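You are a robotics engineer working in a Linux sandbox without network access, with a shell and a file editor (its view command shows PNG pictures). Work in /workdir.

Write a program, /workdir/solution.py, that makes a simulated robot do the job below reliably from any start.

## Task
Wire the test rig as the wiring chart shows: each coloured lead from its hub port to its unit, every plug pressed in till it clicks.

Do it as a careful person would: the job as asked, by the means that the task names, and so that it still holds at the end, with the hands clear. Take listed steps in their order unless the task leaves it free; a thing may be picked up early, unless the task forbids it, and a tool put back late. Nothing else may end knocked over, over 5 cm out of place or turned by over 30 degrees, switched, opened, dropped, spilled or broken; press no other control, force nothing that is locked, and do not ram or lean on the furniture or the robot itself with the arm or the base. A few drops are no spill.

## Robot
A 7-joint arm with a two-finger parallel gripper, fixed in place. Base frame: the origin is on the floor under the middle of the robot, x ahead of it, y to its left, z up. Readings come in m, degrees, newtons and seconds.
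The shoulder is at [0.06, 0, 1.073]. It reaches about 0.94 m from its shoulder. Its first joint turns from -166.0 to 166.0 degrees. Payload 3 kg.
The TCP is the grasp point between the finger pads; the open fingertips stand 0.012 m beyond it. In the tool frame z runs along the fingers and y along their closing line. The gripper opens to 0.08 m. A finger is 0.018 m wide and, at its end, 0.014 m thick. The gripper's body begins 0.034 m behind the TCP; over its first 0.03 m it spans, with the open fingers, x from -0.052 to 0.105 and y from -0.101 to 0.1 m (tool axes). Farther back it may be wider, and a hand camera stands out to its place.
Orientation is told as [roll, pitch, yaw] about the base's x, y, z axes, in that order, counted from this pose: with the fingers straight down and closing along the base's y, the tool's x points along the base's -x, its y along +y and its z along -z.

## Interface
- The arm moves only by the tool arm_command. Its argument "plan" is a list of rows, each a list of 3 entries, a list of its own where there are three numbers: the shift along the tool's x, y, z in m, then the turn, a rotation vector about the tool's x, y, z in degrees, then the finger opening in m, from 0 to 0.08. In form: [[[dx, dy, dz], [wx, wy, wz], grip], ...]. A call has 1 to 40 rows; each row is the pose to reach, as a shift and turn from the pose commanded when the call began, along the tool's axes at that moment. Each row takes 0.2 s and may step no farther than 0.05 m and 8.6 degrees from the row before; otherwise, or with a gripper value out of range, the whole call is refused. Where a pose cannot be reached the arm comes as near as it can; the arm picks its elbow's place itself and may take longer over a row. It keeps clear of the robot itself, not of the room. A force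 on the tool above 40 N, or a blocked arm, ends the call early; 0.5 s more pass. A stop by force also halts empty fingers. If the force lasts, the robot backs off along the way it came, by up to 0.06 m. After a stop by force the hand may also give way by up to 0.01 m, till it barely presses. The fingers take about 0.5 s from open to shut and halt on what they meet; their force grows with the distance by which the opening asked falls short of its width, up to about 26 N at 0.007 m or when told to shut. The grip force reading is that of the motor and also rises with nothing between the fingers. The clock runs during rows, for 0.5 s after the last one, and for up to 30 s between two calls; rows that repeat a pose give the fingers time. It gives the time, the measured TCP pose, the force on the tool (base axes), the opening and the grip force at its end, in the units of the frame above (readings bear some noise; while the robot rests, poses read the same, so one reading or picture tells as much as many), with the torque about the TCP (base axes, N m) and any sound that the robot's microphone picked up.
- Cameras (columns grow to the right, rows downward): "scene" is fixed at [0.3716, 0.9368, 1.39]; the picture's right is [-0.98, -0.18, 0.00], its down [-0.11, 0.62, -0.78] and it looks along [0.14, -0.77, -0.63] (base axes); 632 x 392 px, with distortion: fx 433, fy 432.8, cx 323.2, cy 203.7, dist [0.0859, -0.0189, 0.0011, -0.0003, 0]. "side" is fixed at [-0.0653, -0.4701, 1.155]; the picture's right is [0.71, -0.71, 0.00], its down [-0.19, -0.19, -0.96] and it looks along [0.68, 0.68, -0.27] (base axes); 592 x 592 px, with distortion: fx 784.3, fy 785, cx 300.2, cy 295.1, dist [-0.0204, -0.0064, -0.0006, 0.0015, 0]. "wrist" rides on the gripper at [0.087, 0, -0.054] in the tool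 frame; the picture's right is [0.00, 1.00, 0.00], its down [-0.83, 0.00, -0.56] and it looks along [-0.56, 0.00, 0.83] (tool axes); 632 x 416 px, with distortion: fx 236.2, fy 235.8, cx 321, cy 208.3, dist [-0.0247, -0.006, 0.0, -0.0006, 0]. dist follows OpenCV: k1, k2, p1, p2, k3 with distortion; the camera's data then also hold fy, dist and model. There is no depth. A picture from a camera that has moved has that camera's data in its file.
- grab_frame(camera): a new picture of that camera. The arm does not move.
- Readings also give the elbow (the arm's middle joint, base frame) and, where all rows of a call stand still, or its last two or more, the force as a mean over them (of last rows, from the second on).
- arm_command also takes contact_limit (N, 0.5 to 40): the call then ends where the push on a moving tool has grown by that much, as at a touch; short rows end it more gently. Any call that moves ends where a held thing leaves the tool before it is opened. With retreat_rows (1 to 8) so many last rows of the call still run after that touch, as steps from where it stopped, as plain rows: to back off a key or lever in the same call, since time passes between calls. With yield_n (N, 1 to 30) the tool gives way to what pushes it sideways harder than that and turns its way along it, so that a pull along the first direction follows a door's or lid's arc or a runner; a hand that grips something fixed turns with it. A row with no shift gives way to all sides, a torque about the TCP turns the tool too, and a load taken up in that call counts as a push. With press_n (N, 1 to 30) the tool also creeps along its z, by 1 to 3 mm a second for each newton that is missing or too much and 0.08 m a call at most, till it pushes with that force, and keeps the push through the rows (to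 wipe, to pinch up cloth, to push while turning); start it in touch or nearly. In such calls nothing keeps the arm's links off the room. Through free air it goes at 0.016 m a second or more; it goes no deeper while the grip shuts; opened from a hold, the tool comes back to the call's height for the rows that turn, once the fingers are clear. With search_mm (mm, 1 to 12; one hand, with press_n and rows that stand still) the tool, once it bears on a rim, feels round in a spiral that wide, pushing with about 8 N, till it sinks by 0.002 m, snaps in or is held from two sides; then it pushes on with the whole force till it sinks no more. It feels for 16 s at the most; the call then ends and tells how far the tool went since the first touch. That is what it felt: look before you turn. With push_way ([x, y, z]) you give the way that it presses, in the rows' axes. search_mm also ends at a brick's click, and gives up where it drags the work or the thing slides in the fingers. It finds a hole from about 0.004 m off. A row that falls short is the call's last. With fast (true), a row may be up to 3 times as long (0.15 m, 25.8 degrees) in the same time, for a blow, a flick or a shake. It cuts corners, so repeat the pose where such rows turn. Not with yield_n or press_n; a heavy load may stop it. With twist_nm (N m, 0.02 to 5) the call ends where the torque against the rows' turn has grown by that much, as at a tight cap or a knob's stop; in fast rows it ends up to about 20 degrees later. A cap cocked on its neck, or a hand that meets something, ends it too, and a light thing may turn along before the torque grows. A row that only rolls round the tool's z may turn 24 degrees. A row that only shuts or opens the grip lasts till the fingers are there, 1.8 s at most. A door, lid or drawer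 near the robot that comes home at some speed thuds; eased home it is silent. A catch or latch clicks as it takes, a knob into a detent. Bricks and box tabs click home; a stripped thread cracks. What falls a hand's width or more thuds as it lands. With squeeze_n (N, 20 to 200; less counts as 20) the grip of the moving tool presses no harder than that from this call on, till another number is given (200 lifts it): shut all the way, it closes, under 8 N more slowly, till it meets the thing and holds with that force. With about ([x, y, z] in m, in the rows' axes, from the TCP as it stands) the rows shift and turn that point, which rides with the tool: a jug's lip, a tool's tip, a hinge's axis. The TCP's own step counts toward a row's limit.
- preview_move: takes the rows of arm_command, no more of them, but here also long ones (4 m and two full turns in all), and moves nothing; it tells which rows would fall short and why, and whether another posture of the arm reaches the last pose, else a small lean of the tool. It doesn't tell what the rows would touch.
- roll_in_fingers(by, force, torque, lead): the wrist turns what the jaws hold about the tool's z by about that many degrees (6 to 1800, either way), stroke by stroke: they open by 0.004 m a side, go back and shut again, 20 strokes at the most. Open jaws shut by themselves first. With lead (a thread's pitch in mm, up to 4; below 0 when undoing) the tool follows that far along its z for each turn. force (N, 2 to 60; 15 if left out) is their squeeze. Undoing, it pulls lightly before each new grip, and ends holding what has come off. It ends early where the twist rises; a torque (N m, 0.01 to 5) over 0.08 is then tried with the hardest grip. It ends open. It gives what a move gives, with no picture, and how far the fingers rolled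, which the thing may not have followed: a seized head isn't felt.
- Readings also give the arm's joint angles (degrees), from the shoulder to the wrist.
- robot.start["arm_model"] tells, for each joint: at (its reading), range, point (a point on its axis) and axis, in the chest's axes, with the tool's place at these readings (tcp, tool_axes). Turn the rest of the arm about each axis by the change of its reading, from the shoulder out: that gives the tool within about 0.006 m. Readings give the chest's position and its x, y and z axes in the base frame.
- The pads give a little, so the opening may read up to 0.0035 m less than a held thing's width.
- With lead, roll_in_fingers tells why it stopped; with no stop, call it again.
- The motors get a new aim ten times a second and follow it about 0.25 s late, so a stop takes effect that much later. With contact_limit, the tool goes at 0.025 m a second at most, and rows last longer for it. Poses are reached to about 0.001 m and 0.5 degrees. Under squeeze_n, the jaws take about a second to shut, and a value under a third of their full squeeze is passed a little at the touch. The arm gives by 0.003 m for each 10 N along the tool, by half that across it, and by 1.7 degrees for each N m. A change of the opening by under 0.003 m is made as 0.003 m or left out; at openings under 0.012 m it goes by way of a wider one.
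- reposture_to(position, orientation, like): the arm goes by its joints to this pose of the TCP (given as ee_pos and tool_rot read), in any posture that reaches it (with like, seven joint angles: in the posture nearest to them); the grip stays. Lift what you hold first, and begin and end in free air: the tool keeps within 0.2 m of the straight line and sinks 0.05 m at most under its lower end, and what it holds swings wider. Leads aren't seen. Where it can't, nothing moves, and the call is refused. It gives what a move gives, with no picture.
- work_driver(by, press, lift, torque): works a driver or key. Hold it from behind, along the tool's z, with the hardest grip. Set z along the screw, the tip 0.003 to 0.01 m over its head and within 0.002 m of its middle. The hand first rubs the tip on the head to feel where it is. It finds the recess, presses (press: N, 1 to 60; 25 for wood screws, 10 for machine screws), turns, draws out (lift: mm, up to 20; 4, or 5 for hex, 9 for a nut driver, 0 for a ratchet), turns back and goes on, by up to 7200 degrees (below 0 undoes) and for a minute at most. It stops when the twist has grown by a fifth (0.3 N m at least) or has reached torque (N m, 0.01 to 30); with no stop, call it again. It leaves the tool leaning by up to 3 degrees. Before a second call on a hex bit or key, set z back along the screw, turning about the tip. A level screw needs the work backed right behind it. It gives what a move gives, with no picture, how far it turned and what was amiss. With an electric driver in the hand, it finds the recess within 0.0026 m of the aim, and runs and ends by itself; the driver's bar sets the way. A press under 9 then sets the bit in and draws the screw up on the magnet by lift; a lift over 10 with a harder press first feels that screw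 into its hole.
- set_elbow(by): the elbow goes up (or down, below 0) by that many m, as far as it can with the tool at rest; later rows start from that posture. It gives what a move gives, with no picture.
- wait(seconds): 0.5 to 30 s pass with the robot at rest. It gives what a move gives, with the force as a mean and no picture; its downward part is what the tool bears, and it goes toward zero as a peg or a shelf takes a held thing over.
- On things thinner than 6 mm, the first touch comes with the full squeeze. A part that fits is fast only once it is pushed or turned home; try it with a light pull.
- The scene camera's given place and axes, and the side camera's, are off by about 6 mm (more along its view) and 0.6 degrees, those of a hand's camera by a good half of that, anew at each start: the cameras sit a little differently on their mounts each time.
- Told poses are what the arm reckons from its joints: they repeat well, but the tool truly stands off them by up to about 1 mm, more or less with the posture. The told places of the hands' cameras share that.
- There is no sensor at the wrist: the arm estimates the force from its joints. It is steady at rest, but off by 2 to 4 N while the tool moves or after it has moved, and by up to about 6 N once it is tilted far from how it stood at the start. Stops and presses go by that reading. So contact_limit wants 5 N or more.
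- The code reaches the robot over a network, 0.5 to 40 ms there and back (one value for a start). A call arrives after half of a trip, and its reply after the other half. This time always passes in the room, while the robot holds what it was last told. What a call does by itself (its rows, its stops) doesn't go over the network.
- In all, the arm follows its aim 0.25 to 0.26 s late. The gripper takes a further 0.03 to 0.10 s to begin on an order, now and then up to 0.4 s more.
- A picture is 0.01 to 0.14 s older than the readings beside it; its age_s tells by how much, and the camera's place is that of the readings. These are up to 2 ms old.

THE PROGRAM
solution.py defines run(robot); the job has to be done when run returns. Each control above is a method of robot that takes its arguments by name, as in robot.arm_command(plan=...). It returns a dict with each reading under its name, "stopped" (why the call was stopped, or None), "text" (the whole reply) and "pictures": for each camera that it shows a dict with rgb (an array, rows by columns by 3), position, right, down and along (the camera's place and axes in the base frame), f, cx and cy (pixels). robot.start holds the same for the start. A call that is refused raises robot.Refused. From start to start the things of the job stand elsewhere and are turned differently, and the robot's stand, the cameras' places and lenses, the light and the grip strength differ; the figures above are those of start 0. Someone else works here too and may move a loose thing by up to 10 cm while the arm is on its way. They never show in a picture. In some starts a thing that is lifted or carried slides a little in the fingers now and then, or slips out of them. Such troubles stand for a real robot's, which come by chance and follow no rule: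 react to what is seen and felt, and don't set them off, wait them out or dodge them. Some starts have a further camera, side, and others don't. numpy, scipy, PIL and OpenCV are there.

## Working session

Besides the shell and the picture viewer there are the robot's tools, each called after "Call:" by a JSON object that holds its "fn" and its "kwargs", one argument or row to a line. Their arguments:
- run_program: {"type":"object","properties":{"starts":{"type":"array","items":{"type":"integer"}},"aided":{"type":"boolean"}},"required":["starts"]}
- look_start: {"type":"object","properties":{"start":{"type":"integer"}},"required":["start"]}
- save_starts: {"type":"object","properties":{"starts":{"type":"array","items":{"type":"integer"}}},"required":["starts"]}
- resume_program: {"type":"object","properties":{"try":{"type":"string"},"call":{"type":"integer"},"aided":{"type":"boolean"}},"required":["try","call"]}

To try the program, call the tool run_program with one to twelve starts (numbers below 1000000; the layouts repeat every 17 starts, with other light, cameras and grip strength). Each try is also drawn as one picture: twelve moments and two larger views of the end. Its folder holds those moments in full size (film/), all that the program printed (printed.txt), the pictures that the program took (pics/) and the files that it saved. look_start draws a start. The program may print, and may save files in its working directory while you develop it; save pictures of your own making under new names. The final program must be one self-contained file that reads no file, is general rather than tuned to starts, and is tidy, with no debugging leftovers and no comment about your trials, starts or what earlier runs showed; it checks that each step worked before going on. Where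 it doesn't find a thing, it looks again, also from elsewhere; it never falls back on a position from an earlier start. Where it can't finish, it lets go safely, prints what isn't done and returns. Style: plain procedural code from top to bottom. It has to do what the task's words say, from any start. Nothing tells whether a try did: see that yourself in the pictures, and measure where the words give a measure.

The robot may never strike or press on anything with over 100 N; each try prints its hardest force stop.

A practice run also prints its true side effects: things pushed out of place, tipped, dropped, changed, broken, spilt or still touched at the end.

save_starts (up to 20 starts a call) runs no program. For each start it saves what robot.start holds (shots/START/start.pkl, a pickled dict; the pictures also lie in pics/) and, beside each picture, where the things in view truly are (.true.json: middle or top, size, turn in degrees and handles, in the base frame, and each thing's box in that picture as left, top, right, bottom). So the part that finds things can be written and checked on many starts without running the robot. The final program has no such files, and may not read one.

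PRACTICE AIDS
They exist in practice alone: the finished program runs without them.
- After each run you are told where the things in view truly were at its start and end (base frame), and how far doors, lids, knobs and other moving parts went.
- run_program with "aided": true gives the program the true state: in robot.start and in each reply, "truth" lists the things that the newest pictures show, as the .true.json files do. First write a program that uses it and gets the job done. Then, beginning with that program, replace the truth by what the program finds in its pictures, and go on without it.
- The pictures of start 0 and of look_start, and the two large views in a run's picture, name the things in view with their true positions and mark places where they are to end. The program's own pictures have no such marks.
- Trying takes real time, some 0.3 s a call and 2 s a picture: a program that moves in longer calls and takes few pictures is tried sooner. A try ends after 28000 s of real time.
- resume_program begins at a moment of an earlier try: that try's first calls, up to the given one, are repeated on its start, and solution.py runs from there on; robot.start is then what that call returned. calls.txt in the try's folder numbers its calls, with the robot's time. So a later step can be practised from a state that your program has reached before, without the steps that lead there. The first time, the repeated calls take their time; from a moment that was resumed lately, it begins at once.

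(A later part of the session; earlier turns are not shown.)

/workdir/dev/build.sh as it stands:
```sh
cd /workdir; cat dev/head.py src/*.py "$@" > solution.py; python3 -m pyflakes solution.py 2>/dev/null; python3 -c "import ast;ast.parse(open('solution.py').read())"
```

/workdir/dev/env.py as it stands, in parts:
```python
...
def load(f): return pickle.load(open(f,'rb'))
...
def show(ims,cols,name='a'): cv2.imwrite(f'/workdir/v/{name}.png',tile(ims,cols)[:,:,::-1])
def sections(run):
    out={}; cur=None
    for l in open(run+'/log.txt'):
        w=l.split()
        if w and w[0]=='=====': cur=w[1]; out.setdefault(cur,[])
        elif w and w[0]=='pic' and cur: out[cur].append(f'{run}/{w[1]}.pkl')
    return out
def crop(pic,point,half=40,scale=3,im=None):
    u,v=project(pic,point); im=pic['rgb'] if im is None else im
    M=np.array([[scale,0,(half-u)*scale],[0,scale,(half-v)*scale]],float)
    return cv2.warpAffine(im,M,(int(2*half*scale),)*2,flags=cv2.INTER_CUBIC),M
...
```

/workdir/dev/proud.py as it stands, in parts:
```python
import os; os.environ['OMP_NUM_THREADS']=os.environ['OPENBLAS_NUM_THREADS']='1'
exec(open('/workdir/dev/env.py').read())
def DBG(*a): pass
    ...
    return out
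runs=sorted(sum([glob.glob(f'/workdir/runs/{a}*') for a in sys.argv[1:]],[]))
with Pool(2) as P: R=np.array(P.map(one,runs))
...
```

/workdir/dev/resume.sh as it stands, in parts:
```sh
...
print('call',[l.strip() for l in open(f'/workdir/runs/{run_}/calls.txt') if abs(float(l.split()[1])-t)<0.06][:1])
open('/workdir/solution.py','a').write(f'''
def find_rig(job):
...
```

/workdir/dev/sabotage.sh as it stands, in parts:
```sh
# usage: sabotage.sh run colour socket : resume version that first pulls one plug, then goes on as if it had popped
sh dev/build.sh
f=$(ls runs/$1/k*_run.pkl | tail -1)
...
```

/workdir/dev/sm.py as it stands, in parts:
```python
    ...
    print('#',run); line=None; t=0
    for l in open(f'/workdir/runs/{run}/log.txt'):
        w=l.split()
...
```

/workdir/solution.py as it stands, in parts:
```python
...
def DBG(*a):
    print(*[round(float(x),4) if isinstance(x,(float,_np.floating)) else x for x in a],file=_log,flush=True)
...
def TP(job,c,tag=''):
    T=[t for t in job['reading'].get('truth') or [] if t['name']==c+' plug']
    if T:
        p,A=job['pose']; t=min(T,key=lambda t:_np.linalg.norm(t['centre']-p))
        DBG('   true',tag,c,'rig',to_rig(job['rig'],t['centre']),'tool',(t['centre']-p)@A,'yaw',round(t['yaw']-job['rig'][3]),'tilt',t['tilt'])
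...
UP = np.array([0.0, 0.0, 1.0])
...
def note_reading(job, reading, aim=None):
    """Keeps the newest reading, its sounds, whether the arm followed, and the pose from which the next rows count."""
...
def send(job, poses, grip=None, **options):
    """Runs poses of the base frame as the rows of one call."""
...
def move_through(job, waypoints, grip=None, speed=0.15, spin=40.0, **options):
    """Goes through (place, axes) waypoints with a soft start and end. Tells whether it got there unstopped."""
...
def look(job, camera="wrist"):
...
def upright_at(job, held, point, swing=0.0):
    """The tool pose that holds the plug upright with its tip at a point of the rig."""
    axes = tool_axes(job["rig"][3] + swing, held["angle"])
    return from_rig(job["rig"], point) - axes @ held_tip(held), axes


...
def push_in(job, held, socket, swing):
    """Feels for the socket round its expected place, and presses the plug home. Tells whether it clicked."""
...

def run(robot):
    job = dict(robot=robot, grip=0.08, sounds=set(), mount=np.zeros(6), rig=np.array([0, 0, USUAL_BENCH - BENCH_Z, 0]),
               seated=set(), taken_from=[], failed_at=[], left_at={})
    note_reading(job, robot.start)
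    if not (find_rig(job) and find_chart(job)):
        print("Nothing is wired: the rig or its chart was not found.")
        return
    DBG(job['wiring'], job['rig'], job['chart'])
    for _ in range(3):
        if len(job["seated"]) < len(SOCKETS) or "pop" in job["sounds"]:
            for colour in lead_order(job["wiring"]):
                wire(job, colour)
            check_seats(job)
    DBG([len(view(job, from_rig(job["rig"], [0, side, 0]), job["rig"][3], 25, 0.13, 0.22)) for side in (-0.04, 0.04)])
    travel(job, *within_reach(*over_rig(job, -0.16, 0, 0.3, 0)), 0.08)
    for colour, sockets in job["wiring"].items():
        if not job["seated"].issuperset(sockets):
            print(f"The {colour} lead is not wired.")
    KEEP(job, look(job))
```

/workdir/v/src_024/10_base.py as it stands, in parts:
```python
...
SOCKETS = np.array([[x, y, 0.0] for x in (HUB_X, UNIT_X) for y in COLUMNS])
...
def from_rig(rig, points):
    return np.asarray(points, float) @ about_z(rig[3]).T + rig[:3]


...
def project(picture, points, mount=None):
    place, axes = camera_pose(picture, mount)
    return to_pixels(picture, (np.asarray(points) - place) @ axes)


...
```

View /workdir/v/a.png

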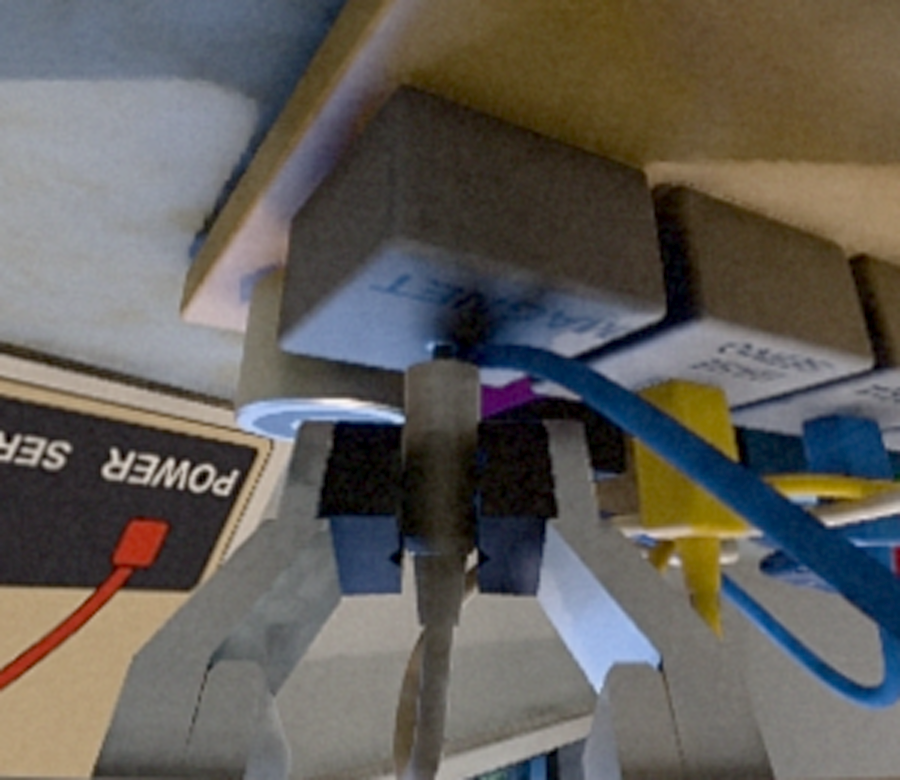

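```bash
cd /workdir && cat > /tmp/w.py <<'E'
exec(open('/workdir/dev/env.py').read())
ims=[]
for run,name in (('028_start211','white9'),('028_start216','white9'),('027_start206','white9'),('024_start134','white9'),('028_start221','white9'),('028_start220','white9'),('028_start222','red6'),('024_start116','red6'),('018_start9','red6'),('028_start221','red6')):
    S=sections('/workdir/runs/'+run)
    for sec in [s for s in S if s.startswith(name)]:
        fs=[f for f in S[sec] if 'insert' in f]
        if not fs: continue
        d=load(fs[0]); s=int(name[-1]); P=from_rig(d['job']['rig'],SOCKETS[s]); im,M=crop(d['pic'],from_rig(d['job']['rig'],SOCKETS[s]-[0.025,0,0]),60,2.5)
        im=(255*(im/255.)**0.7).astype(np.uint8); cv2.circle(im,tuple(np.round(M@np.r_[project(d['pic'],P),1]).astype(int)),2,(255,0,255),-1)
        cv2.putText(im,run+' '+sec,(4,14),0,0.45,(255,0,255),1); ims.append(im)
show(ims,5)
E
python3 /tmp/w.py
```

```text
(no output)
```

View /workdir/v/a.png

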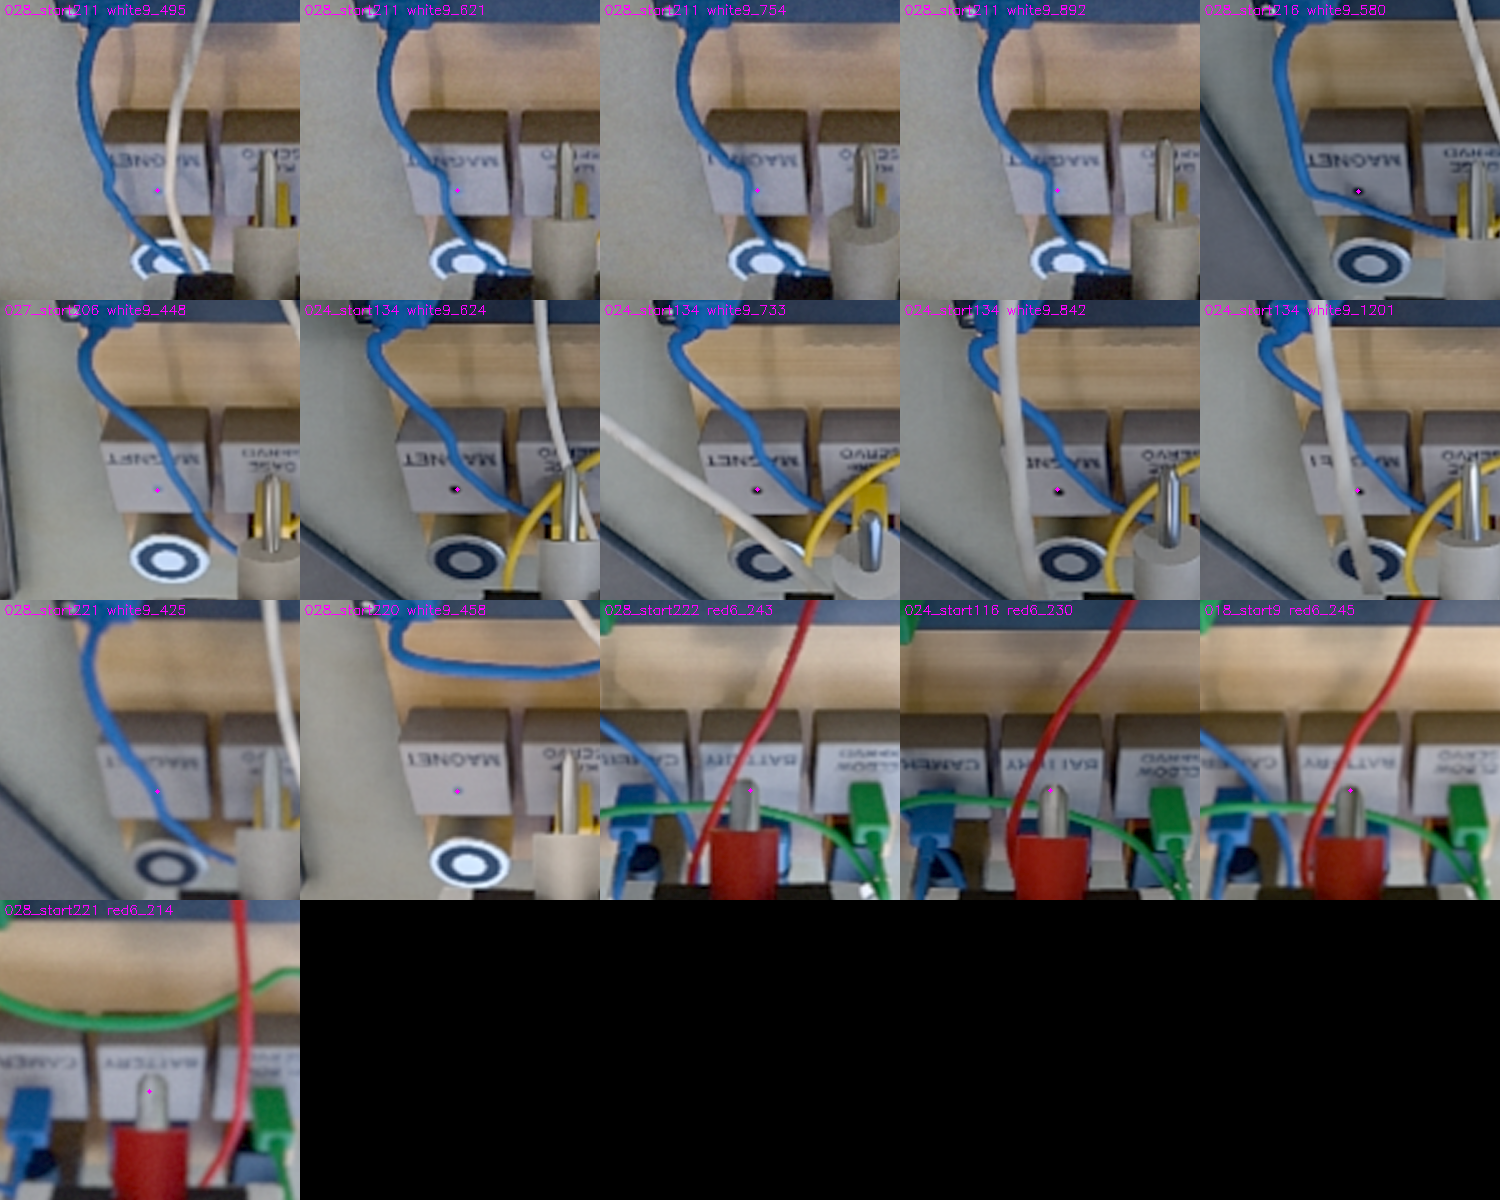

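```bash
cd /workdir && cat > dev/atfeel.py <<'E'
# usage: atfeel.py run section body.py : solution that starts just after the (last before ENTERED) feel of a section
import sys,re,os
run,sec,body=sys.argv[1:4]
L=open(f'/workdir/runs/{run}/log.txt').read().split('\n')
i=[k for k,l in enumerate(L) if l.startswith('===== '+sec)][0]; short=0
while not L[i].startswith('ENTERED'):
    w=L[i].split()
    if w[0]=='pic': f=f'/workdir/runs/{run}/{w[1]}.pkl'
    if w[0]=='held': held=L[i][5:]
    if w[0]=='stance': swing,lean=int(w[1]),int(w[2])
    if w[0]=='true' and w[1]=='wiped': short+=globals().get('last',0); last=0
    if w[0]=='felt': last=float(w[1]); t=float(L[i+1].split()[1])
    i+=1
short+=last
print([l.strip() for l in open(f'/workdir/runs/{run}/calls.txt') if abs(float(l.split()[1])-t)<0.06][:1])
os.system('sh dev/build.sh')
open('/workdir/solution.py','a').write(f'''
def run(robot):
    array=np.array
    job=_pk.load(open("{f}","rb"))["job"]; job['robot']=robot; note_reading(job,robot.start)
    held={held}; held['angle']={lean}; held['length']-={short}/1000; swing={swing}; socket={int(sec.split('_')[0][-1])}
    shots=[]
    def shot(tag):
        a=cv2.resize(look(job)['rgb'][150:330,220:420],None,fx=1.8,fy=1.8,interpolation=cv2.INTER_CUBIC); a=(255*(a/255.)**0.65).astype('uint8')
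        cv2.putText(a,tag,(4,14),0,0.5,(255,0,255),1); shots.append(a)
        S=shots+[0*a]*(-len(shots)%4); cv2.imwrite('shots.png',np.vstack([np.hstack(S[k:k+4]) for k in range(0,len(S),4)])[:,:,::-1])
    def at(x,y,z): return upright_at(job,held,SOCKETS[socket]+[x,y,z],swing)
'''+''.join('    '+l for l in open(body)))
E
cat > /tmp/b.py <<'E'
shot('felt')
move_through(job,[(job['aim'][0]+0.025*UP,None),at(0,0,0.027),at(0,0,0.002)],speed=0.04)
shot('hover')
move_through(job,[at(0.012*np.cos(a),0.012*np.sin(a),0.0012) for a in np.radians(np.arange(180,541,30))]+[at(0,0,0.002)],speed=0.03)
shot('swept')
send(job,[job['aim']]*15)
shot('3 s')
DBG(push_in(job,held,socket,swing))
TP(job,held['colour'],'pressed')
shot('pushed')
E
python3 dev/atfeel.py 028_start211 white9_495 /tmp/b.py
```

```text
['373 550.5 s arm_command']
```

Call:
{"fn": "resume_program", "kwargs": {
  "try": "028_start211",
  "call": 373,
  "aided": true
}}

```text
start 211: the program ran to its end; ended at 568 s after 15 calls; force stops 0; side effects: rig white lead a is still touched; rig blue lead is still touched; picture: runs/030_start211/film.png
truly, at the start (base frame, m): red lead middle [0.62, -0.386, 0.757]; red plug middle [0.705, -0.328, 0.76], turned 136.0 degrees; red plug middle [0.673, -0.298, 0.76], turned 136.0 degrees; yellow lead middle [0.442, -0.216, 0.757]; yellow plug middle [0.528, -0.158, 0.76], turned 136.0 degrees; yellow plug middle [0.496, -0.127, 0.76], turned 136.0 degrees; green lead middle [0.68, -0.442, 0.757]; green plug middle [0.766, -0.384, 0.76], turned 136.0 degrees; green plug middle [0.734, -0.353, 0.76], turned 136.0 degrees; white lead middle [0.501, -0.273, 0.757]; white plug middle [0.588, -0.214, 0.76], turned 136.0 degrees; white plug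 middle [0.556, -0.184, 0.76], turned 136.0 degrees; blue lead middle [0.561, -0.329, 0.757]; blue plug middle [0.646, -0.272, 0.759], turned 136.0 degrees; blue plug middle [0.614, -0.242, 0.759], turned 136.0 degrees; leads tray middle [0.577, -0.312, 0.77], turned 136.0 degrees
truly, at the end (base frame, m): red lead middle [0.847, -0.027, 0.817]; red plug middle [0.771, 0.022, 0.807], turned 162.0 degrees; red plug middle [0.857, -0.061, 0.806], turned -107.0 degrees; yellow lead middle [0.809, -0.084, 0.835]; yellow plug middle [0.825, -0.16, 0.805], turned -108.0 degrees; yellow plug middle [0.756, -0.028, 0.805], turned 72.0 degrees; green lead middle [0.845, -0.057, 0.824]; green plug middle [0.74, -0.078, 0.805], turned 73.0 degrees; green plug middle [0.873, -0.011, 0.805], turned -107.0 degrees; white lead middle [0.794, -0.151, 0.815]; white plug middle [0.809, -0.209, 0.804], turned -78.0 degrees; white plug middle [0.657, -0.128, 0.766], turned 93.0 degrees; blue lead middle [0.808, -0.176, 0.822]; blue plug middle [0.708, -0.177, 0.807], turned 72.0 degrees; blue plug middle [0.841, -0.11, 0.807], turned -107.0 degrees; test rig middle [0.814, -0.102, 0.785], turned -108.0 degrees
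```

```bash
cd /workdir && cat > dev/after.sh <<'E'
d=$(ls -d runs/0* | tail -1); cp $d/shots.png v/a.png; grep "^lean\|true\|NOT\|ENT\|^!" $d/log.txt | sed -E 's/ +/ /g; s/\[ /[/g' | cut -c1-110 | head -${1:-14}; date
E
sh dev/after.sh
```

```text
lean 0.005 depth 2.4099 [0.2 0.6 2.6] [-0.21 0.19 0.01] set()
ENTERED 0 0
lean 0.008 depth 7.8099 [-0.8 0.7 7.8] [-0.22 0.13 0.12] set()
lean 0.008 depth 9.4099 [-2.3 0.7 14.3] [-0.14 0.19 0.17] set()
lean 0.008 depth 9.6099 [-1. -0.4 15.3] [-0.18 0.15 0.14] set()
 true rocked white rig [0.0271 -0.1042 0.0115] tool [-0.0019 0.0001 0.0149] yaw -60 tilt 1
lean 0 depth 14.1099 [4.2 -0.2 3.4] [-0.13 -0.04 0.09] {'snap'}
 true pressed white rig [0.0271 -0.1042 0.0115] tool [-0.0021 0.0001 0.015 ] yaw -60 tilt 1
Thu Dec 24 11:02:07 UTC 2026
```

View /workdir/v/a.png

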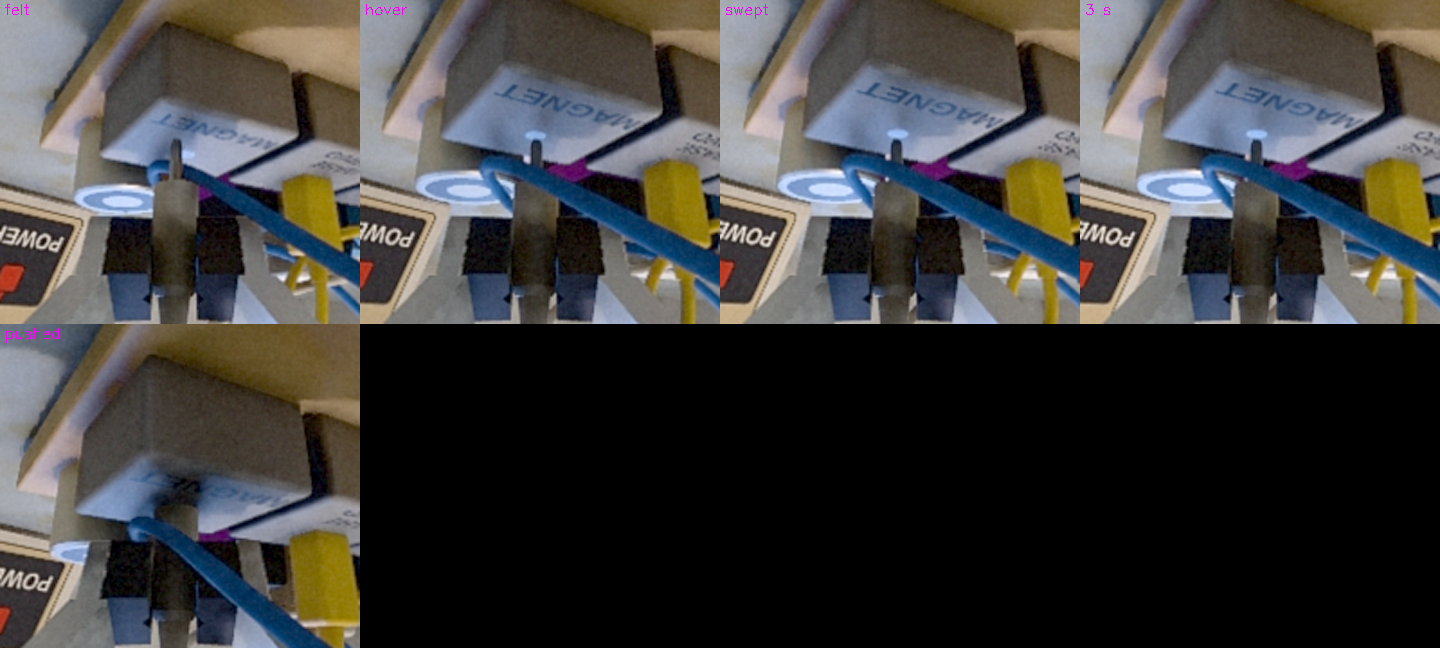

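```bash
cd /workdir && sh dev/build.sh && wc -l src/*.py && cat src/70_insert.py
```

```text
  160 src/10_base.py
  170 src/20_arm.py
  267 src/30_rig.py
  160 src/40_plugs.py
   43 src/50_chart.py
  221 src/60_grasp.py
  295 src/70_insert.py
  171 src/90_run.py
 1487 total


# ---------------------------------------------------------------- plugging in

def held_tip(held):
    return held["pivot"] + about_y(held["angle"])[:, 2] * held["length"]


def upright_at(job, held, point, swing=0.0):
    """The tool pose that holds the plug upright with its tip at a point of the rig."""
    axes = tool_axes(job["rig"][3] + swing, held["angle"])
    return from_rig(job["rig"], point) - axes @ held_tip(held), axes


def over_rig(job, x, y, z, lean):
    return from_rig(job["rig"], [x, y, z]), tool_axes(job["rig"][3], lean)


def hop(job, place, axes):
    """Carries the plug across the rig: low along a column, higher for a turn, and over the cables to a far column."""
    across = abs((place - job["aim"][0]) @ about_z(job["rig"][3])[:, 1])
    height = 0.17 if across > 0.065 else 0.075 if job["aim"][1][:, 1] @ axes[:, 1] < 0.94 else 0.046
    return move_through(job, route(job, place, axes, job["rig"][2] + height), speed=0.07)


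def free_column(job, socket):
    """The place along the hub, nearest to a socket, where no plug stands."""
    return COLUMNS[min(set(range(5)) - job["seated"], key=lambda port: abs(COLUMNS[port] - SOCKETS[socket, 1]))]


def lift_lead(job, landing, **caution):
    """Lifts a whole lead clear, and sets its free end down before the hub."""
    place, axes = job["aim"]
    high = within_reach(np.r_[place[:2], job["rig"][2] + 0.41] - 0.04 * axes[:, 2] * [1, 1, 0], axes)
    return (move_through(job, [(place + 0.03 * UP, axes), high], speed=0.12, **caution)
            and move_through(job, route(job, *over_rig(job, -0.22, landing, 0.4, 15), 0))
            and move(job, *over_rig(job, -0.225, landing, 0.215, 15), speed=0.1))


def bring_lead(job, column, landing, **caution):
    """Takes one end of a whole lead to a column, with the other left lying before the hub."""
    return lift_lead(job, landing, **caution) and move_through(
        job, [over_rig(job, -0.15, (landing + column) / 2, 0.15, 12), over_rig(job, -0.08, column, 0.14, 5)], speed=0.1)


def bring_end(job, column):
    """Raises the free end of a lead before the hub, and takes it along to a column."""
    x, y, z = to_rig(job["rig"], job["aim"][0])
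    height = 0.06 if x < HUB_FRONT - 0.02 else 0.09
    return move_through(job, [(from_rig(job["rig"], [x, y, max(z + 0.02, height - 0.03)]), None),
                              over_rig(job, -0.14, (y + column) / 2, height, 10), over_rig(job, -0.115, column, 0.08, 10)], speed=0.08)


def move_in_light_grip(job, place, axes):
    """Moves with the grip so light that the plug can turn between the pads, then grips hard. Tells whether it did."""
    width, hard = job["reading"]["gripper_width"], job["reading"]["grasp_force"]

    def light():
        return 0.03 * hard < job["reading"]["grasp_force"] < 0.4 * hard

    for bite in (0.001, 0.0013):
        set_grip(job, width - bite)
        if not light():
            send(job, [job["aim"]] * 3)
        moved = light() and move(job, place, axes, speed=0.013, spin=8)
        DBG('! heavy', job['reading']['grasp_force'], hard) if not light() else 0
        set_grip(job, 0)
        if moved:
            return True
    return False


def tip_on_edge(job, held, column):
    """Turns a plug that lies across the fingers nose down, by lowering its tail on the hub's front edge in a light grip."""
    def beside_edge(z):
        place, axes = over_rig(job, HUB_FRONT - 0.0125, column, z, 0)
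        return place - axes @ held["pivot"], axes

    move_through(job, [beside_edge(0.05), beside_edge(0.012)], speed=0.08)
    done = move_in_light_grip(job, *beside_edge(-0.015))
    TP(job, held['colour'], 'tipped')
    held["angle"] = 48.0
    return move(job, *beside_edge(0.08), speed=0.08) and done


def square_up(job, held, column, lean):
    """Draws the nose against the back of the hub in a light grip, till the plug is upright with its tip at a known place.

    A cable that trails over the hub is dodged by a step to the side.
    """
    colour = held["colour"]
    nose = PLUGS[colour]["nose"]
    face, overlap = HUB_BACK + nose[1 - held["side"]] / 2, max(0.006, 0.6 * nose[2])
    askew = np.radians(max(held["angle"] - FULL_LEAN, 0))
    behind, deep = face + 0.013 + held["length"] * np.sin(askew), -0.009 - held["length"] * (1 - np.cos(askew))
    aside = column if job["wiring"][colour][0] in job["seated"] else column - np.copysign(0.008, job["left_at"][colour] - column)
    leaning = dict(held, angle=FULL_LEAN)
    held["angle"] = lean
    for _ in range(3):
        before = job["rig"]
        if not (holding(job, colour) and hop(job, *upright_at(job, leaning, [behind, column, 0.02]))):
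            break
        settle(job)
        track_rig(job, look(job))
        if np.linalg.norm(job["rig"][:2] - before[:2]) > 0.005:
            break
        TP(job, held['colour'], 'carried')
        move_through(job, [upright_at(job, leaning, [behind, aside, z]) for z in (0.016, deep)], speed=0.03)
        wiped = move_in_light_grip(job, *upright_at(job, held, [face, aside, -overlap]))
        TP(job, held['colour'], 'wiped')
        move_through(job, [upright_at(job, held, [face + 0.002 if wiped else behind, aside, z]) for z in (0.001 - overlap, 0.012)], speed=0.03)
        if wiped and job["followed"] and grip_side(job, colour, 0.0007) == held["side"]:
            settle(job)
            return True
    return False


def lean_on(job, place, axes, lead):
    """Aims the tool that far below where it is, over a place. The arm is a spring: about 2 N for each mm that it lags."""
    send(job, [(np.r_[place[:2], job["pose"][0][2] - lead], axes)] * 2)
    DBG('lean', lead, 'depth', 1000 * (place[2] - job['pose'][0][2]), np.round(np.array(job['reading']['contact_force']) @ about_z(job['rig'][3]), 1), np.round(np.array(job['reading']['wrist_torque']) @ about_z(job['rig'][3]), 2), job['sounds'])
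    return place[2] - job["pose"][0][2]


def touch(job, place, axes):
    """Lowers the tip at a pose until it meets something, and lifts it a little. Gives how far under that pose it got."""
    hop(job, place + 0.001 * UP, axes)
    depth = place[2] - job["pose"][0][2]
    for _ in range(5):
        if not job["followed"]:
            return np.inf
        before, depth = depth, lean_on(job, place, axes, 0.003)
        if depth - before < 0.0009 or depth > 0.006:
            break
    DBG('felt', 1000 * depth)
    move(job, place + (HOVER - depth) * UP, axes, speed=0.04)
    return depth


def feel_length(job, held, socket, swing):
    """Touches the flat beside a socket. Gives by how much the plug sticks out less than was thought.

    At a unit the plug's own cable trails under it, so an early touch there is tried again on the other side.
    """
    at_unit, at_hub = job["wiring"][held["colour"]]
    away = 0.011 * np.sign(SOCKETS[at_unit, 1] - SOCKETS[at_hub, 1])
    for beside in ([-0.013, away, 0], [-0.013, -away, 0]) if socket == at_unit else ([-0.015, 0, 0],):
        short = touch(job, *upright_at(job, held, SOCKETS[socket] + beside, swing))
        if short > -0.0018:
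            break
    return short


def force_on_tool(job):
    return np.array(job["reading"].get("mean force", job["reading"]["contact_force"]))


def rock(job, held, degrees):
    """Rocks the plug to and fro about its nose under the present push, which frees it where it binds."""
    place, axes = job["aim"]
    nose = place + axes @ held_tip(held) + 0.003 * UP
    turns = [turn(axes[:, 1] * np.radians(degrees * share)) for share in (0.7, 1, 1, 0, -0.7, -1, -1, 0, 0)]
    send(job, [(nose + tilt @ (place - nose), tilt @ axes) for tilt in turns])
    TP(job, held['colour'], 'rocked')


def press_home(job, held, place, axes, rest):
    """Presses an entered plug down, giving way sideways, until it has clicked and is fully in. Tells whether it clicked.

    Where it binds, it is pressed harder and rocked.
    """
    bottom = place[2] - PLUGS[held["colour"]]["nose"][2] + 0.001

    def home():
        return "snap" in job["sounds"] and job["pose"][0][2] < bottom

    lead, after_click = 0.008, 0
    for stroke in range(11):
        force, height = force_on_tool(job) - rest, job["pose"][0][2]
        after_click += "snap" in job["sounds"]
        if home() or after_click > 2 or force[2] > 30 or lead > 0.0165 or not job["followed"]:
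            break
        place = place + np.clip(0.00012 * force, -0.0005, 0.0005) * [1, 1, 0]
        lean_on(job, place, axes, lead)
        if stroke > 1 and job["followed"] and not home():
            rock(job, held, min(1 + stroke, 7))
        lead += 0.0012 * (height - job["pose"][0][2] < 0.0015)
    lean_on(job, place, axes, 0)
    return "snap" in job["sounds"]


def draw_out(job, held, pull):
    """Raises the plug from a socket with no more than that pull, rocking it where it binds. Tells whether it came free."""
    start, rest = job["aim"][0], force_on_tool(job)
    for _ in range(4):
        if move(job, start + 0.025 * UP, speed=0.015, contact_limit=pull) and rest[2] - force_on_tool(job)[2] < 8:
            return True
        move(job, start, speed=0.015)
        rock(job, held, 6)
    return False


def push_in(job, held, socket, swing):
    """Feels for the socket round its expected place, and presses the plug home. Tells whether it clicked."""
    job["sounds"].discard("snap")
    for dx, dy in ((0, 0), (0, 1), (0, -1), (-1, 0), (1, 0), (-1, 1), (-1, -1), (1, 1), (1, -1)):
        place, axes = upright_at(job, held, SOCKETS[socket] + 0.0016 * np.array([dx, dy, 0]), swing)
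        send(job, [(place + HOVER * UP, axes)] * 2)
        if not (job["followed"] and holding(job, held["colour"])):
            break
        rest = force_on_tool(job)
        if any(lean_on(job, place, axes, lead) > 0.0024 for lead in (HOVER + 0.003, 0.005, 0.006)):
            DBG('ENTERED', dx, dy)
            return press_home(job, held, place, axes, rest)
        TP(job, held['colour'], 'missed')
        send(job, [(place + HOVER * UP, axes)])
    return False


def choose_stance(job, held, socket):
    """The turn about the plug and the lean with which the hand has room at a socket, or None."""
    swings = (0, 70, -45, 90, 30, -25) if PLUGS[held["colour"]]["round"] else (0,) if held["side"] else (90, -90)
    seat = SOCKETS[socket] - UP * (PLUGS[held["colour"]]["nose"][2] - 0.004)
    for lean in (FULL_LEAN, 20, 12, 5):
        for swing in swings:
            place, axes = upright_at(job, dict(held, angle=lean), seat, swing)
            if room_for(job, place[None], axes[None], 0.025) is not None:
                return swing, lean
    return None


def insert(job, held, socket):
    """From over the hub: sets the held plug upright and presses it into its socket. Tells whether it clicked."""
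    column = free_column(job, socket)
    held["side"] = grip_side(job, held["colour"])
    if held["side"] is None or not track_rig(job, look(job)):
        return False
    stance = choose_stance(job, held, socket)
    DBG('stance', *(stance or (None, None)))
    if stance is None or held["angle"] > WIPE_RANGE and not tip_on_edge(job, held, column):
        return False
    for slack in (0.002, 0.004):
        if not square_up(job, held, column, stance[1]):
            break
        short = feel_length(job, held, socket, stance[0])
        if abs(short) > 0.0058:
            break
        held["length"] -= short
        if abs(short) < slack:
            if push_in(job, held, socket, stance[0]):
                TP(job, held['colour'], 'pressed')
                return True
            if not draw_out(job, held, 9):
                let_go(job)
    hop(job, *over_rig(job, -0.1, column, 0.1, 10))
    track_rig(job, look(job))
    return False


def leave_plug(job, held, socket):
    """Lets a seated plug go. A hand that has turned aside for it first turns back over it, to unwind the cable."""
    open_fingers(job)
    if held["side"] == 0:
        hop(job, *upright_at(job, held, SOCKETS[socket] + 0.035 * UP))
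    back_off(job)


def put_down(job, colour, y):
    """Lays whatever part of a lead the fingers hold on the bench before the hub, and lets go. Tells whether they held any."""
    pinched = job["grip"] == 0 and job["reading"]["gripper_width"] > 0.0015
    if pinched:
        move_through(job, route(job, *over_rig(job, -0.15, y, 0.02, 0), job["rig"][2] + 0.07), speed=0.08)
        move(job, *over_rig(job, -0.15, y, BENCH_Z + 0.025, 0), contact_limit=6)
        job["left_at"][colour] = y
    let_go(job)
    return pinched


def drag_clear(job, colour, plug, y):
    """Pinches an awkward plug or its cable, from the sides or else from its ends, and lays it clear. Tells whether it did."""
    heading, nose = job["rig"][3], plug["axes"][:, 2]
    tools = [tool_axes(heading + swing, lean) for swing in range(-90, 91, 15) for lean in (0, 15, -15, 30)]
    for opening, askew, shifts in ((0.03, 0.55, (0, 0.008, -0.008, -0.02, -0.03)), (0.07, 1, (0, -0.008))):
        options = [(abs(tool[:, 1] @ nose) + 40 * abs(along) + 80 * rise + 4 * tool[2, 2], plug["place"] + along * nose + rise * UP, tool)
                   for tool in tools if abs(tool[:, 1] @ nose) <= askew for along in shifts for rise in (-0.002, 0.003, 0.007, 0.01)]
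        _, places, axes = map(np.array, zip(*sorted(options, key=lambda option: option[0])))
        free = room_for(job, places, axes, opening)
        DBG('! drag', opening, free)
        if free is not None and travel(job, places[free] + 0.05 * UP, axes[free], opening):
            if not move(job, places[free], speed=0.02, contact_limit=7):
                move(job, job["pose"][0] + 0.002 * UP)
            if set_grip(job, 0) > 0.0015 and job["seated"].isdisjoint(job["wiring"][colour]):
                lift_lead(job, y - np.copysign(0.14, y), contact_limit=8)
            return put_down(job, colour, y)
    return False
```

```bash
cd /workdir && cat src/90_run.py; cat dev/atfeel.py; cat dev/after.sh; cat /tmp/b.py
```

```text
# ---------------------------------------------------------------- the job

def lead_order(wiring):
    """An order that keeps the hub port before each unit empty till that unit is plugged, at least for the flat plugs."""
    left, order = list(wiring), []
    while left:
        order.append(min(left, key=lambda colour: sum(2 - PLUGS[other]["round"] for other in left
                                                      if other != colour and wiring[other][0] == 5 + wiring[colour][1])))
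        left.remove(order[-1])
    return order


def seat_doubts(job):
    """For each plug that has clicked: by how much its place looks more like the bare socket than like the plug."""
    pictures = [view(job, from_rig(job["rig"], [0, side, 0]), job["rig"][3], 0, 0.22, 0.13) for side in (0.07, -0.07)]
    raise_elbow(job)
    track_rig(job, pictures[1])
    details = [plan_view(picture, job["rig"])[0] for picture in pictures]
    doubts = {}
    for colour, sockets in job["wiring"].items():
        for socket in job["seated"].intersection(sockets):
            seat = from_rig(job["rig"], SOCKETS[socket] + UP * HALF_BODY)
            plug = fit_plug(pictures, colour, seat, tool_axes(job["rig"][3]), np.diag([0.001, 0.001, 0.001, 0.04, 0.04, 0]))[2]
            bare = [cv2.matchTemplate(detail[plan_window(centre, half + 0.002)], patch, cv2.TM_CCOEFF_NORMED).max()
                    for centre, half, patch in job["marks"] if (centre == SOCKETS[socket]).all() for detail in details]
            doubts[colour, socket] = max(bare, default=0.5) - plug.max()
            DBG('seat', colour, socket, plug, np.array(bare))
    DBG('! doubts', {k[1]: round(float(v), 2) for k, v in doubts.items() if v > -0.1})
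    return doubts


def grip_seated(job, colour, socket):
    """Grips the plug that should stand in a socket. Gives how it sits in the hand, or None."""
    nose = PLUGS[colour]["nose"][2]
    held = dict(colour=colour, side=1, pivot=PAD_MIDDLE, length=HALF_BODY + 0.006 + nose)
    stance = choose_stance(dict(job, seated=job["seated"] - {socket}), held, socket)
    DBG('! grip_seated', socket, stance)
    if stance is None:
        return None
    held["angle"] = stance[1]
    place, axes = upright_at(job, held, SOCKETS[socket] - UP * (nose - 0.001), stance[0])
    if travel(job, place - 0.03 * axes[:, 2] + 0.006 * UP, axes, PLUGS[colour]["size"][1] + 0.013):
        move(job, place, axes, speed=0.02, contact_limit=8)
        if np.linalg.norm(job["pose"][0] - place) < 0.004:
            set_grip(job, 0)
            TP(job, colour, 'picked')
            if holding(job, colour):
                return held
    let_go(job)
    return None


def check_seats(job):
    """Looks at the plugs that have clicked, feels for the doubtful ones and presses them again. Strikes off those that are gone."""
    doubts = seat_doubts(job)
    unexplained = "pop" in job["sounds"]
    job["sounds"].clear()
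    for rank, (colour, socket) in enumerate(sorted(doubts, key=doubts.get, reverse=True)):
        if doubts[colour, socket] > 0.3 or unexplained and rank < 3:
            if grip_seated(job, colour, socket):
                for lead in (0.006, 0.009, 0.009, 0):
                    lean_on(job, *job["aim"], lead)
                let_go(job)
            else:
                job["seated"].remove(socket)
            unexplained = unexplained and socket in job["seated"] and "snap" not in job["sounds"]


def choose_loose_plug(job, colour):
    """The loose plug that is best to grip: away from the tray's rim, and not where the fingers have failed."""
    inward = np.mean(job["taken_from"] or [SHOULDER], 0)

    def cost(plug):
        place, grasp = plug["place"], plug["grasp"]
        return (grasp[0] if grasp else 20) + 50 * np.linalg.norm(place - inward) + 2 * failures_at(job, place)

    return min(find_loose_plugs(job, colour), key=cost, default=None)


def take_loose_plug(job, colour, y):
    """Finds and grips a loose plug; one that lies badly is first dragged to y before the hub. Gives how it is held, or None."""
    unseen = failures = 0
    for _ in range(6):
        plug = choose_loose_plug(job, colour)
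        unseen += plug is None
        if unseen == 2:
            break
        if plug is None:
            continue
        held = pick(job, colour, plug) if plug["grasp"] and failures < 3 else None
        if held:
            job["taken_from"] += [] if colour in job["left_at"] else [plug["place"]]
            return held
        job["failed_at"].append(plug["place"])
        failures += 1 if plug["grasp"] else 2
        if failures > 3 and drag_clear(job, colour, plug, y):
            failures = 0
    return None


def unplug(job, colour, socket):
    """Draws a plug out of its socket. Gives how it is held, or None."""
    held = grip_seated(job, colour, socket)
    if held and not draw_out(job, held, 15):
        let_go(job)
        return None
    if held:
        job["seated"].remove(socket)
        job["sounds"].discard("pop")
        move_through(job, [(job["aim"][0] + 0.03 * UP, None), (job["aim"][0] + 0.08 * UP, tool_axes(job["rig"][3]))], contact_limit=8)
        raise_elbow(job)
    return held


def wire(job, colour):
    """Plugs a lead into its unit and then into the hub.

    If a loose end can't be had, the other is drawn out to begin anew. The hand has no room at a unit with a plug that it
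    holds by the narrow side, so such a plug goes into its hub port first and is drawn out again by the wide side.
    """
    at_unit, at_hub = job["wiring"][colour]
    landing = SOCKETS[at_unit, 1] + 0.04 * np.sign(SOCKETS[at_hub, 1] - SOCKETS[at_unit, 1])
    for attempt in range(8):
        if "pop" in job["sounds"]:
            check_seats(job)
        home = [socket for socket in (at_unit, at_hub) if socket in job["seated"]]
        if len(home) == 2:
            return
        DBG('=====', f'{colour}{at_hub if home else at_unit}_{int(job["reading"]["time_s"])}')
        near_unit = SOCKETS[at_unit, 1] * 0.7 + 0.04 * (-1) ** attempt
        held = None if home == [at_hub] else take_loose_plug(job, colour, near_unit)
        if held is None and home:
            held = unplug(job, colour, home[0])
        if held is None:
            return
        if at_unit in job["seated"]:
            brought = bring_end(job, free_column(job, at_hub))
            socket, spare_place = at_hub, near_unit
        else:
            caution = dict(contact_limit=8) if colour in job["left_at"] and job["seated"] else {}
            job["left_at"][colour] = landing
            brought = bring_lead(job, free_column(job, at_unit), landing, **caution)
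            socket, spare_place = at_hub if grip_side(job, colour) == 0 else at_unit, landing - np.copysign(0.16, landing)
        if brought and insert(job, held, socket):
            job["seated"].add(socket)
            leave_plug(job, held, socket)
        else:
            put_down(job, colour, spare_place)


def run(robot):
    job = dict(robot=robot, grip=0.08, sounds=set(), mount=np.zeros(6), rig=np.array([0, 0, USUAL_BENCH - BENCH_Z, 0]),
               seated=set(), taken_from=[], failed_at=[], left_at={})
    note_reading(job, robot.start)
    if not (find_rig(job) and find_chart(job)):
        print("Nothing is wired: the rig or its chart was not found.")
        return
    DBG(job['wiring'], job['rig'], job['chart'])
    for _ in range(3):
        if len(job["seated"]) < len(SOCKETS) or "pop" in job["sounds"]:
            for colour in lead_order(job["wiring"]):
                wire(job, colour)
            check_seats(job)
    DBG([len(view(job, from_rig(job["rig"], [0, side, 0]), job["rig"][3], 25, 0.13, 0.22)) for side in (-0.04, 0.04)])
    travel(job, *within_reach(*over_rig(job, -0.16, 0, 0.3, 0)), 0.08)
    for colour, sockets in job["wiring"].items():
        if not job["seated"].issuperset(sockets):
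            print(f"The {colour} lead is not wired.")
    KEEP(job, look(job))
# usage: atfeel.py run section body.py : solution that starts just after the (last before ENTERED) feel of a section
import sys,re,os
run,sec,body=sys.argv[1:4]
L=open(f'/workdir/runs/{run}/log.txt').read().split('\n')
i=[k for k,l in enumerate(L) if l.startswith('===== '+sec)][0]; short=0
while not L[i].startswith('ENTERED'):
    w=L[i].split()
    if w[0]=='pic': f=f'/workdir/runs/{run}/{w[1]}.pkl'
    if w[0]=='held': held=L[i][5:]
    if w[0]=='stance': swing,lean=int(w[1]),int(w[2])
    if w[0]=='true' and w[1]=='wiped': short+=globals().get('last',0); last=0
    if w[0]=='felt': last=float(w[1]); t=float(L[i+1].split()[1])
    i+=1
short+=last
print([l.strip() for l in open(f'/workdir/runs/{run}/calls.txt') if abs(float(l.split()[1])-t)<0.06][:1])
os.system('sh dev/build.sh')
open('/workdir/solution.py','a').write(f'''
def run(robot):
    array=np.array
    job=_pk.load(open("{f}","rb"))["job"]; job['robot']=robot; note_reading(job,robot.start)
    held={held}; held['angle']={lean}; held['length']-={short}/1000; swing={swing}; socket={int(sec.split('_')[0][-1])}
    shots=[]
    def shot(tag):
        a=cv2.resize(look(job)['rgb'][150:330,220:420],None,fx=1.8,fy=1.8,interpolation=cv2.INTER_CUBIC); a=(255*(a/255.)**0.65).astype('uint8')
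        cv2.putText(a,tag,(4,14),0,0.5,(255,0,255),1); shots.append(a)
        S=shots+[0*a]*(-len(shots)%4); cv2.imwrite('shots.png',np.vstack([np.hstack(S[k:k+4]) for k in range(0,len(S),4)])[:,:,::-1])
    def at(x,y,z): return upright_at(job,held,SOCKETS[socket]+[x,y,z],swing)
'''+''.join('    '+l for l in open(body)))
d=$(ls -d runs/0* | tail -1); cp $d/shots.png v/a.png; grep "^lean\|true\|NOT\|ENT\|^!" $d/log.txt | sed -E 's/ +/ /g; s/\[ /[/g' | cut -c1-110 | head -${1:-14}; date
shot('felt')
move_through(job,[(job['aim'][0]+0.025*UP,None),at(0,0,0.027),at(0,0,0.002)],speed=0.04)
shot('hover')
move_through(job,[at(0.012*np.cos(a),0.012*np.sin(a),0.0012) for a in np.radians(np.arange(180,541,30))]+[at(0,0,0.002)],speed=0.03)
shot('swept')
send(job,[job['aim']]*15)
shot('3 s')
DBG(push_in(job,held,socket,swing))
TP(job,held['colour'],'pressed')
shot('pushed')
```

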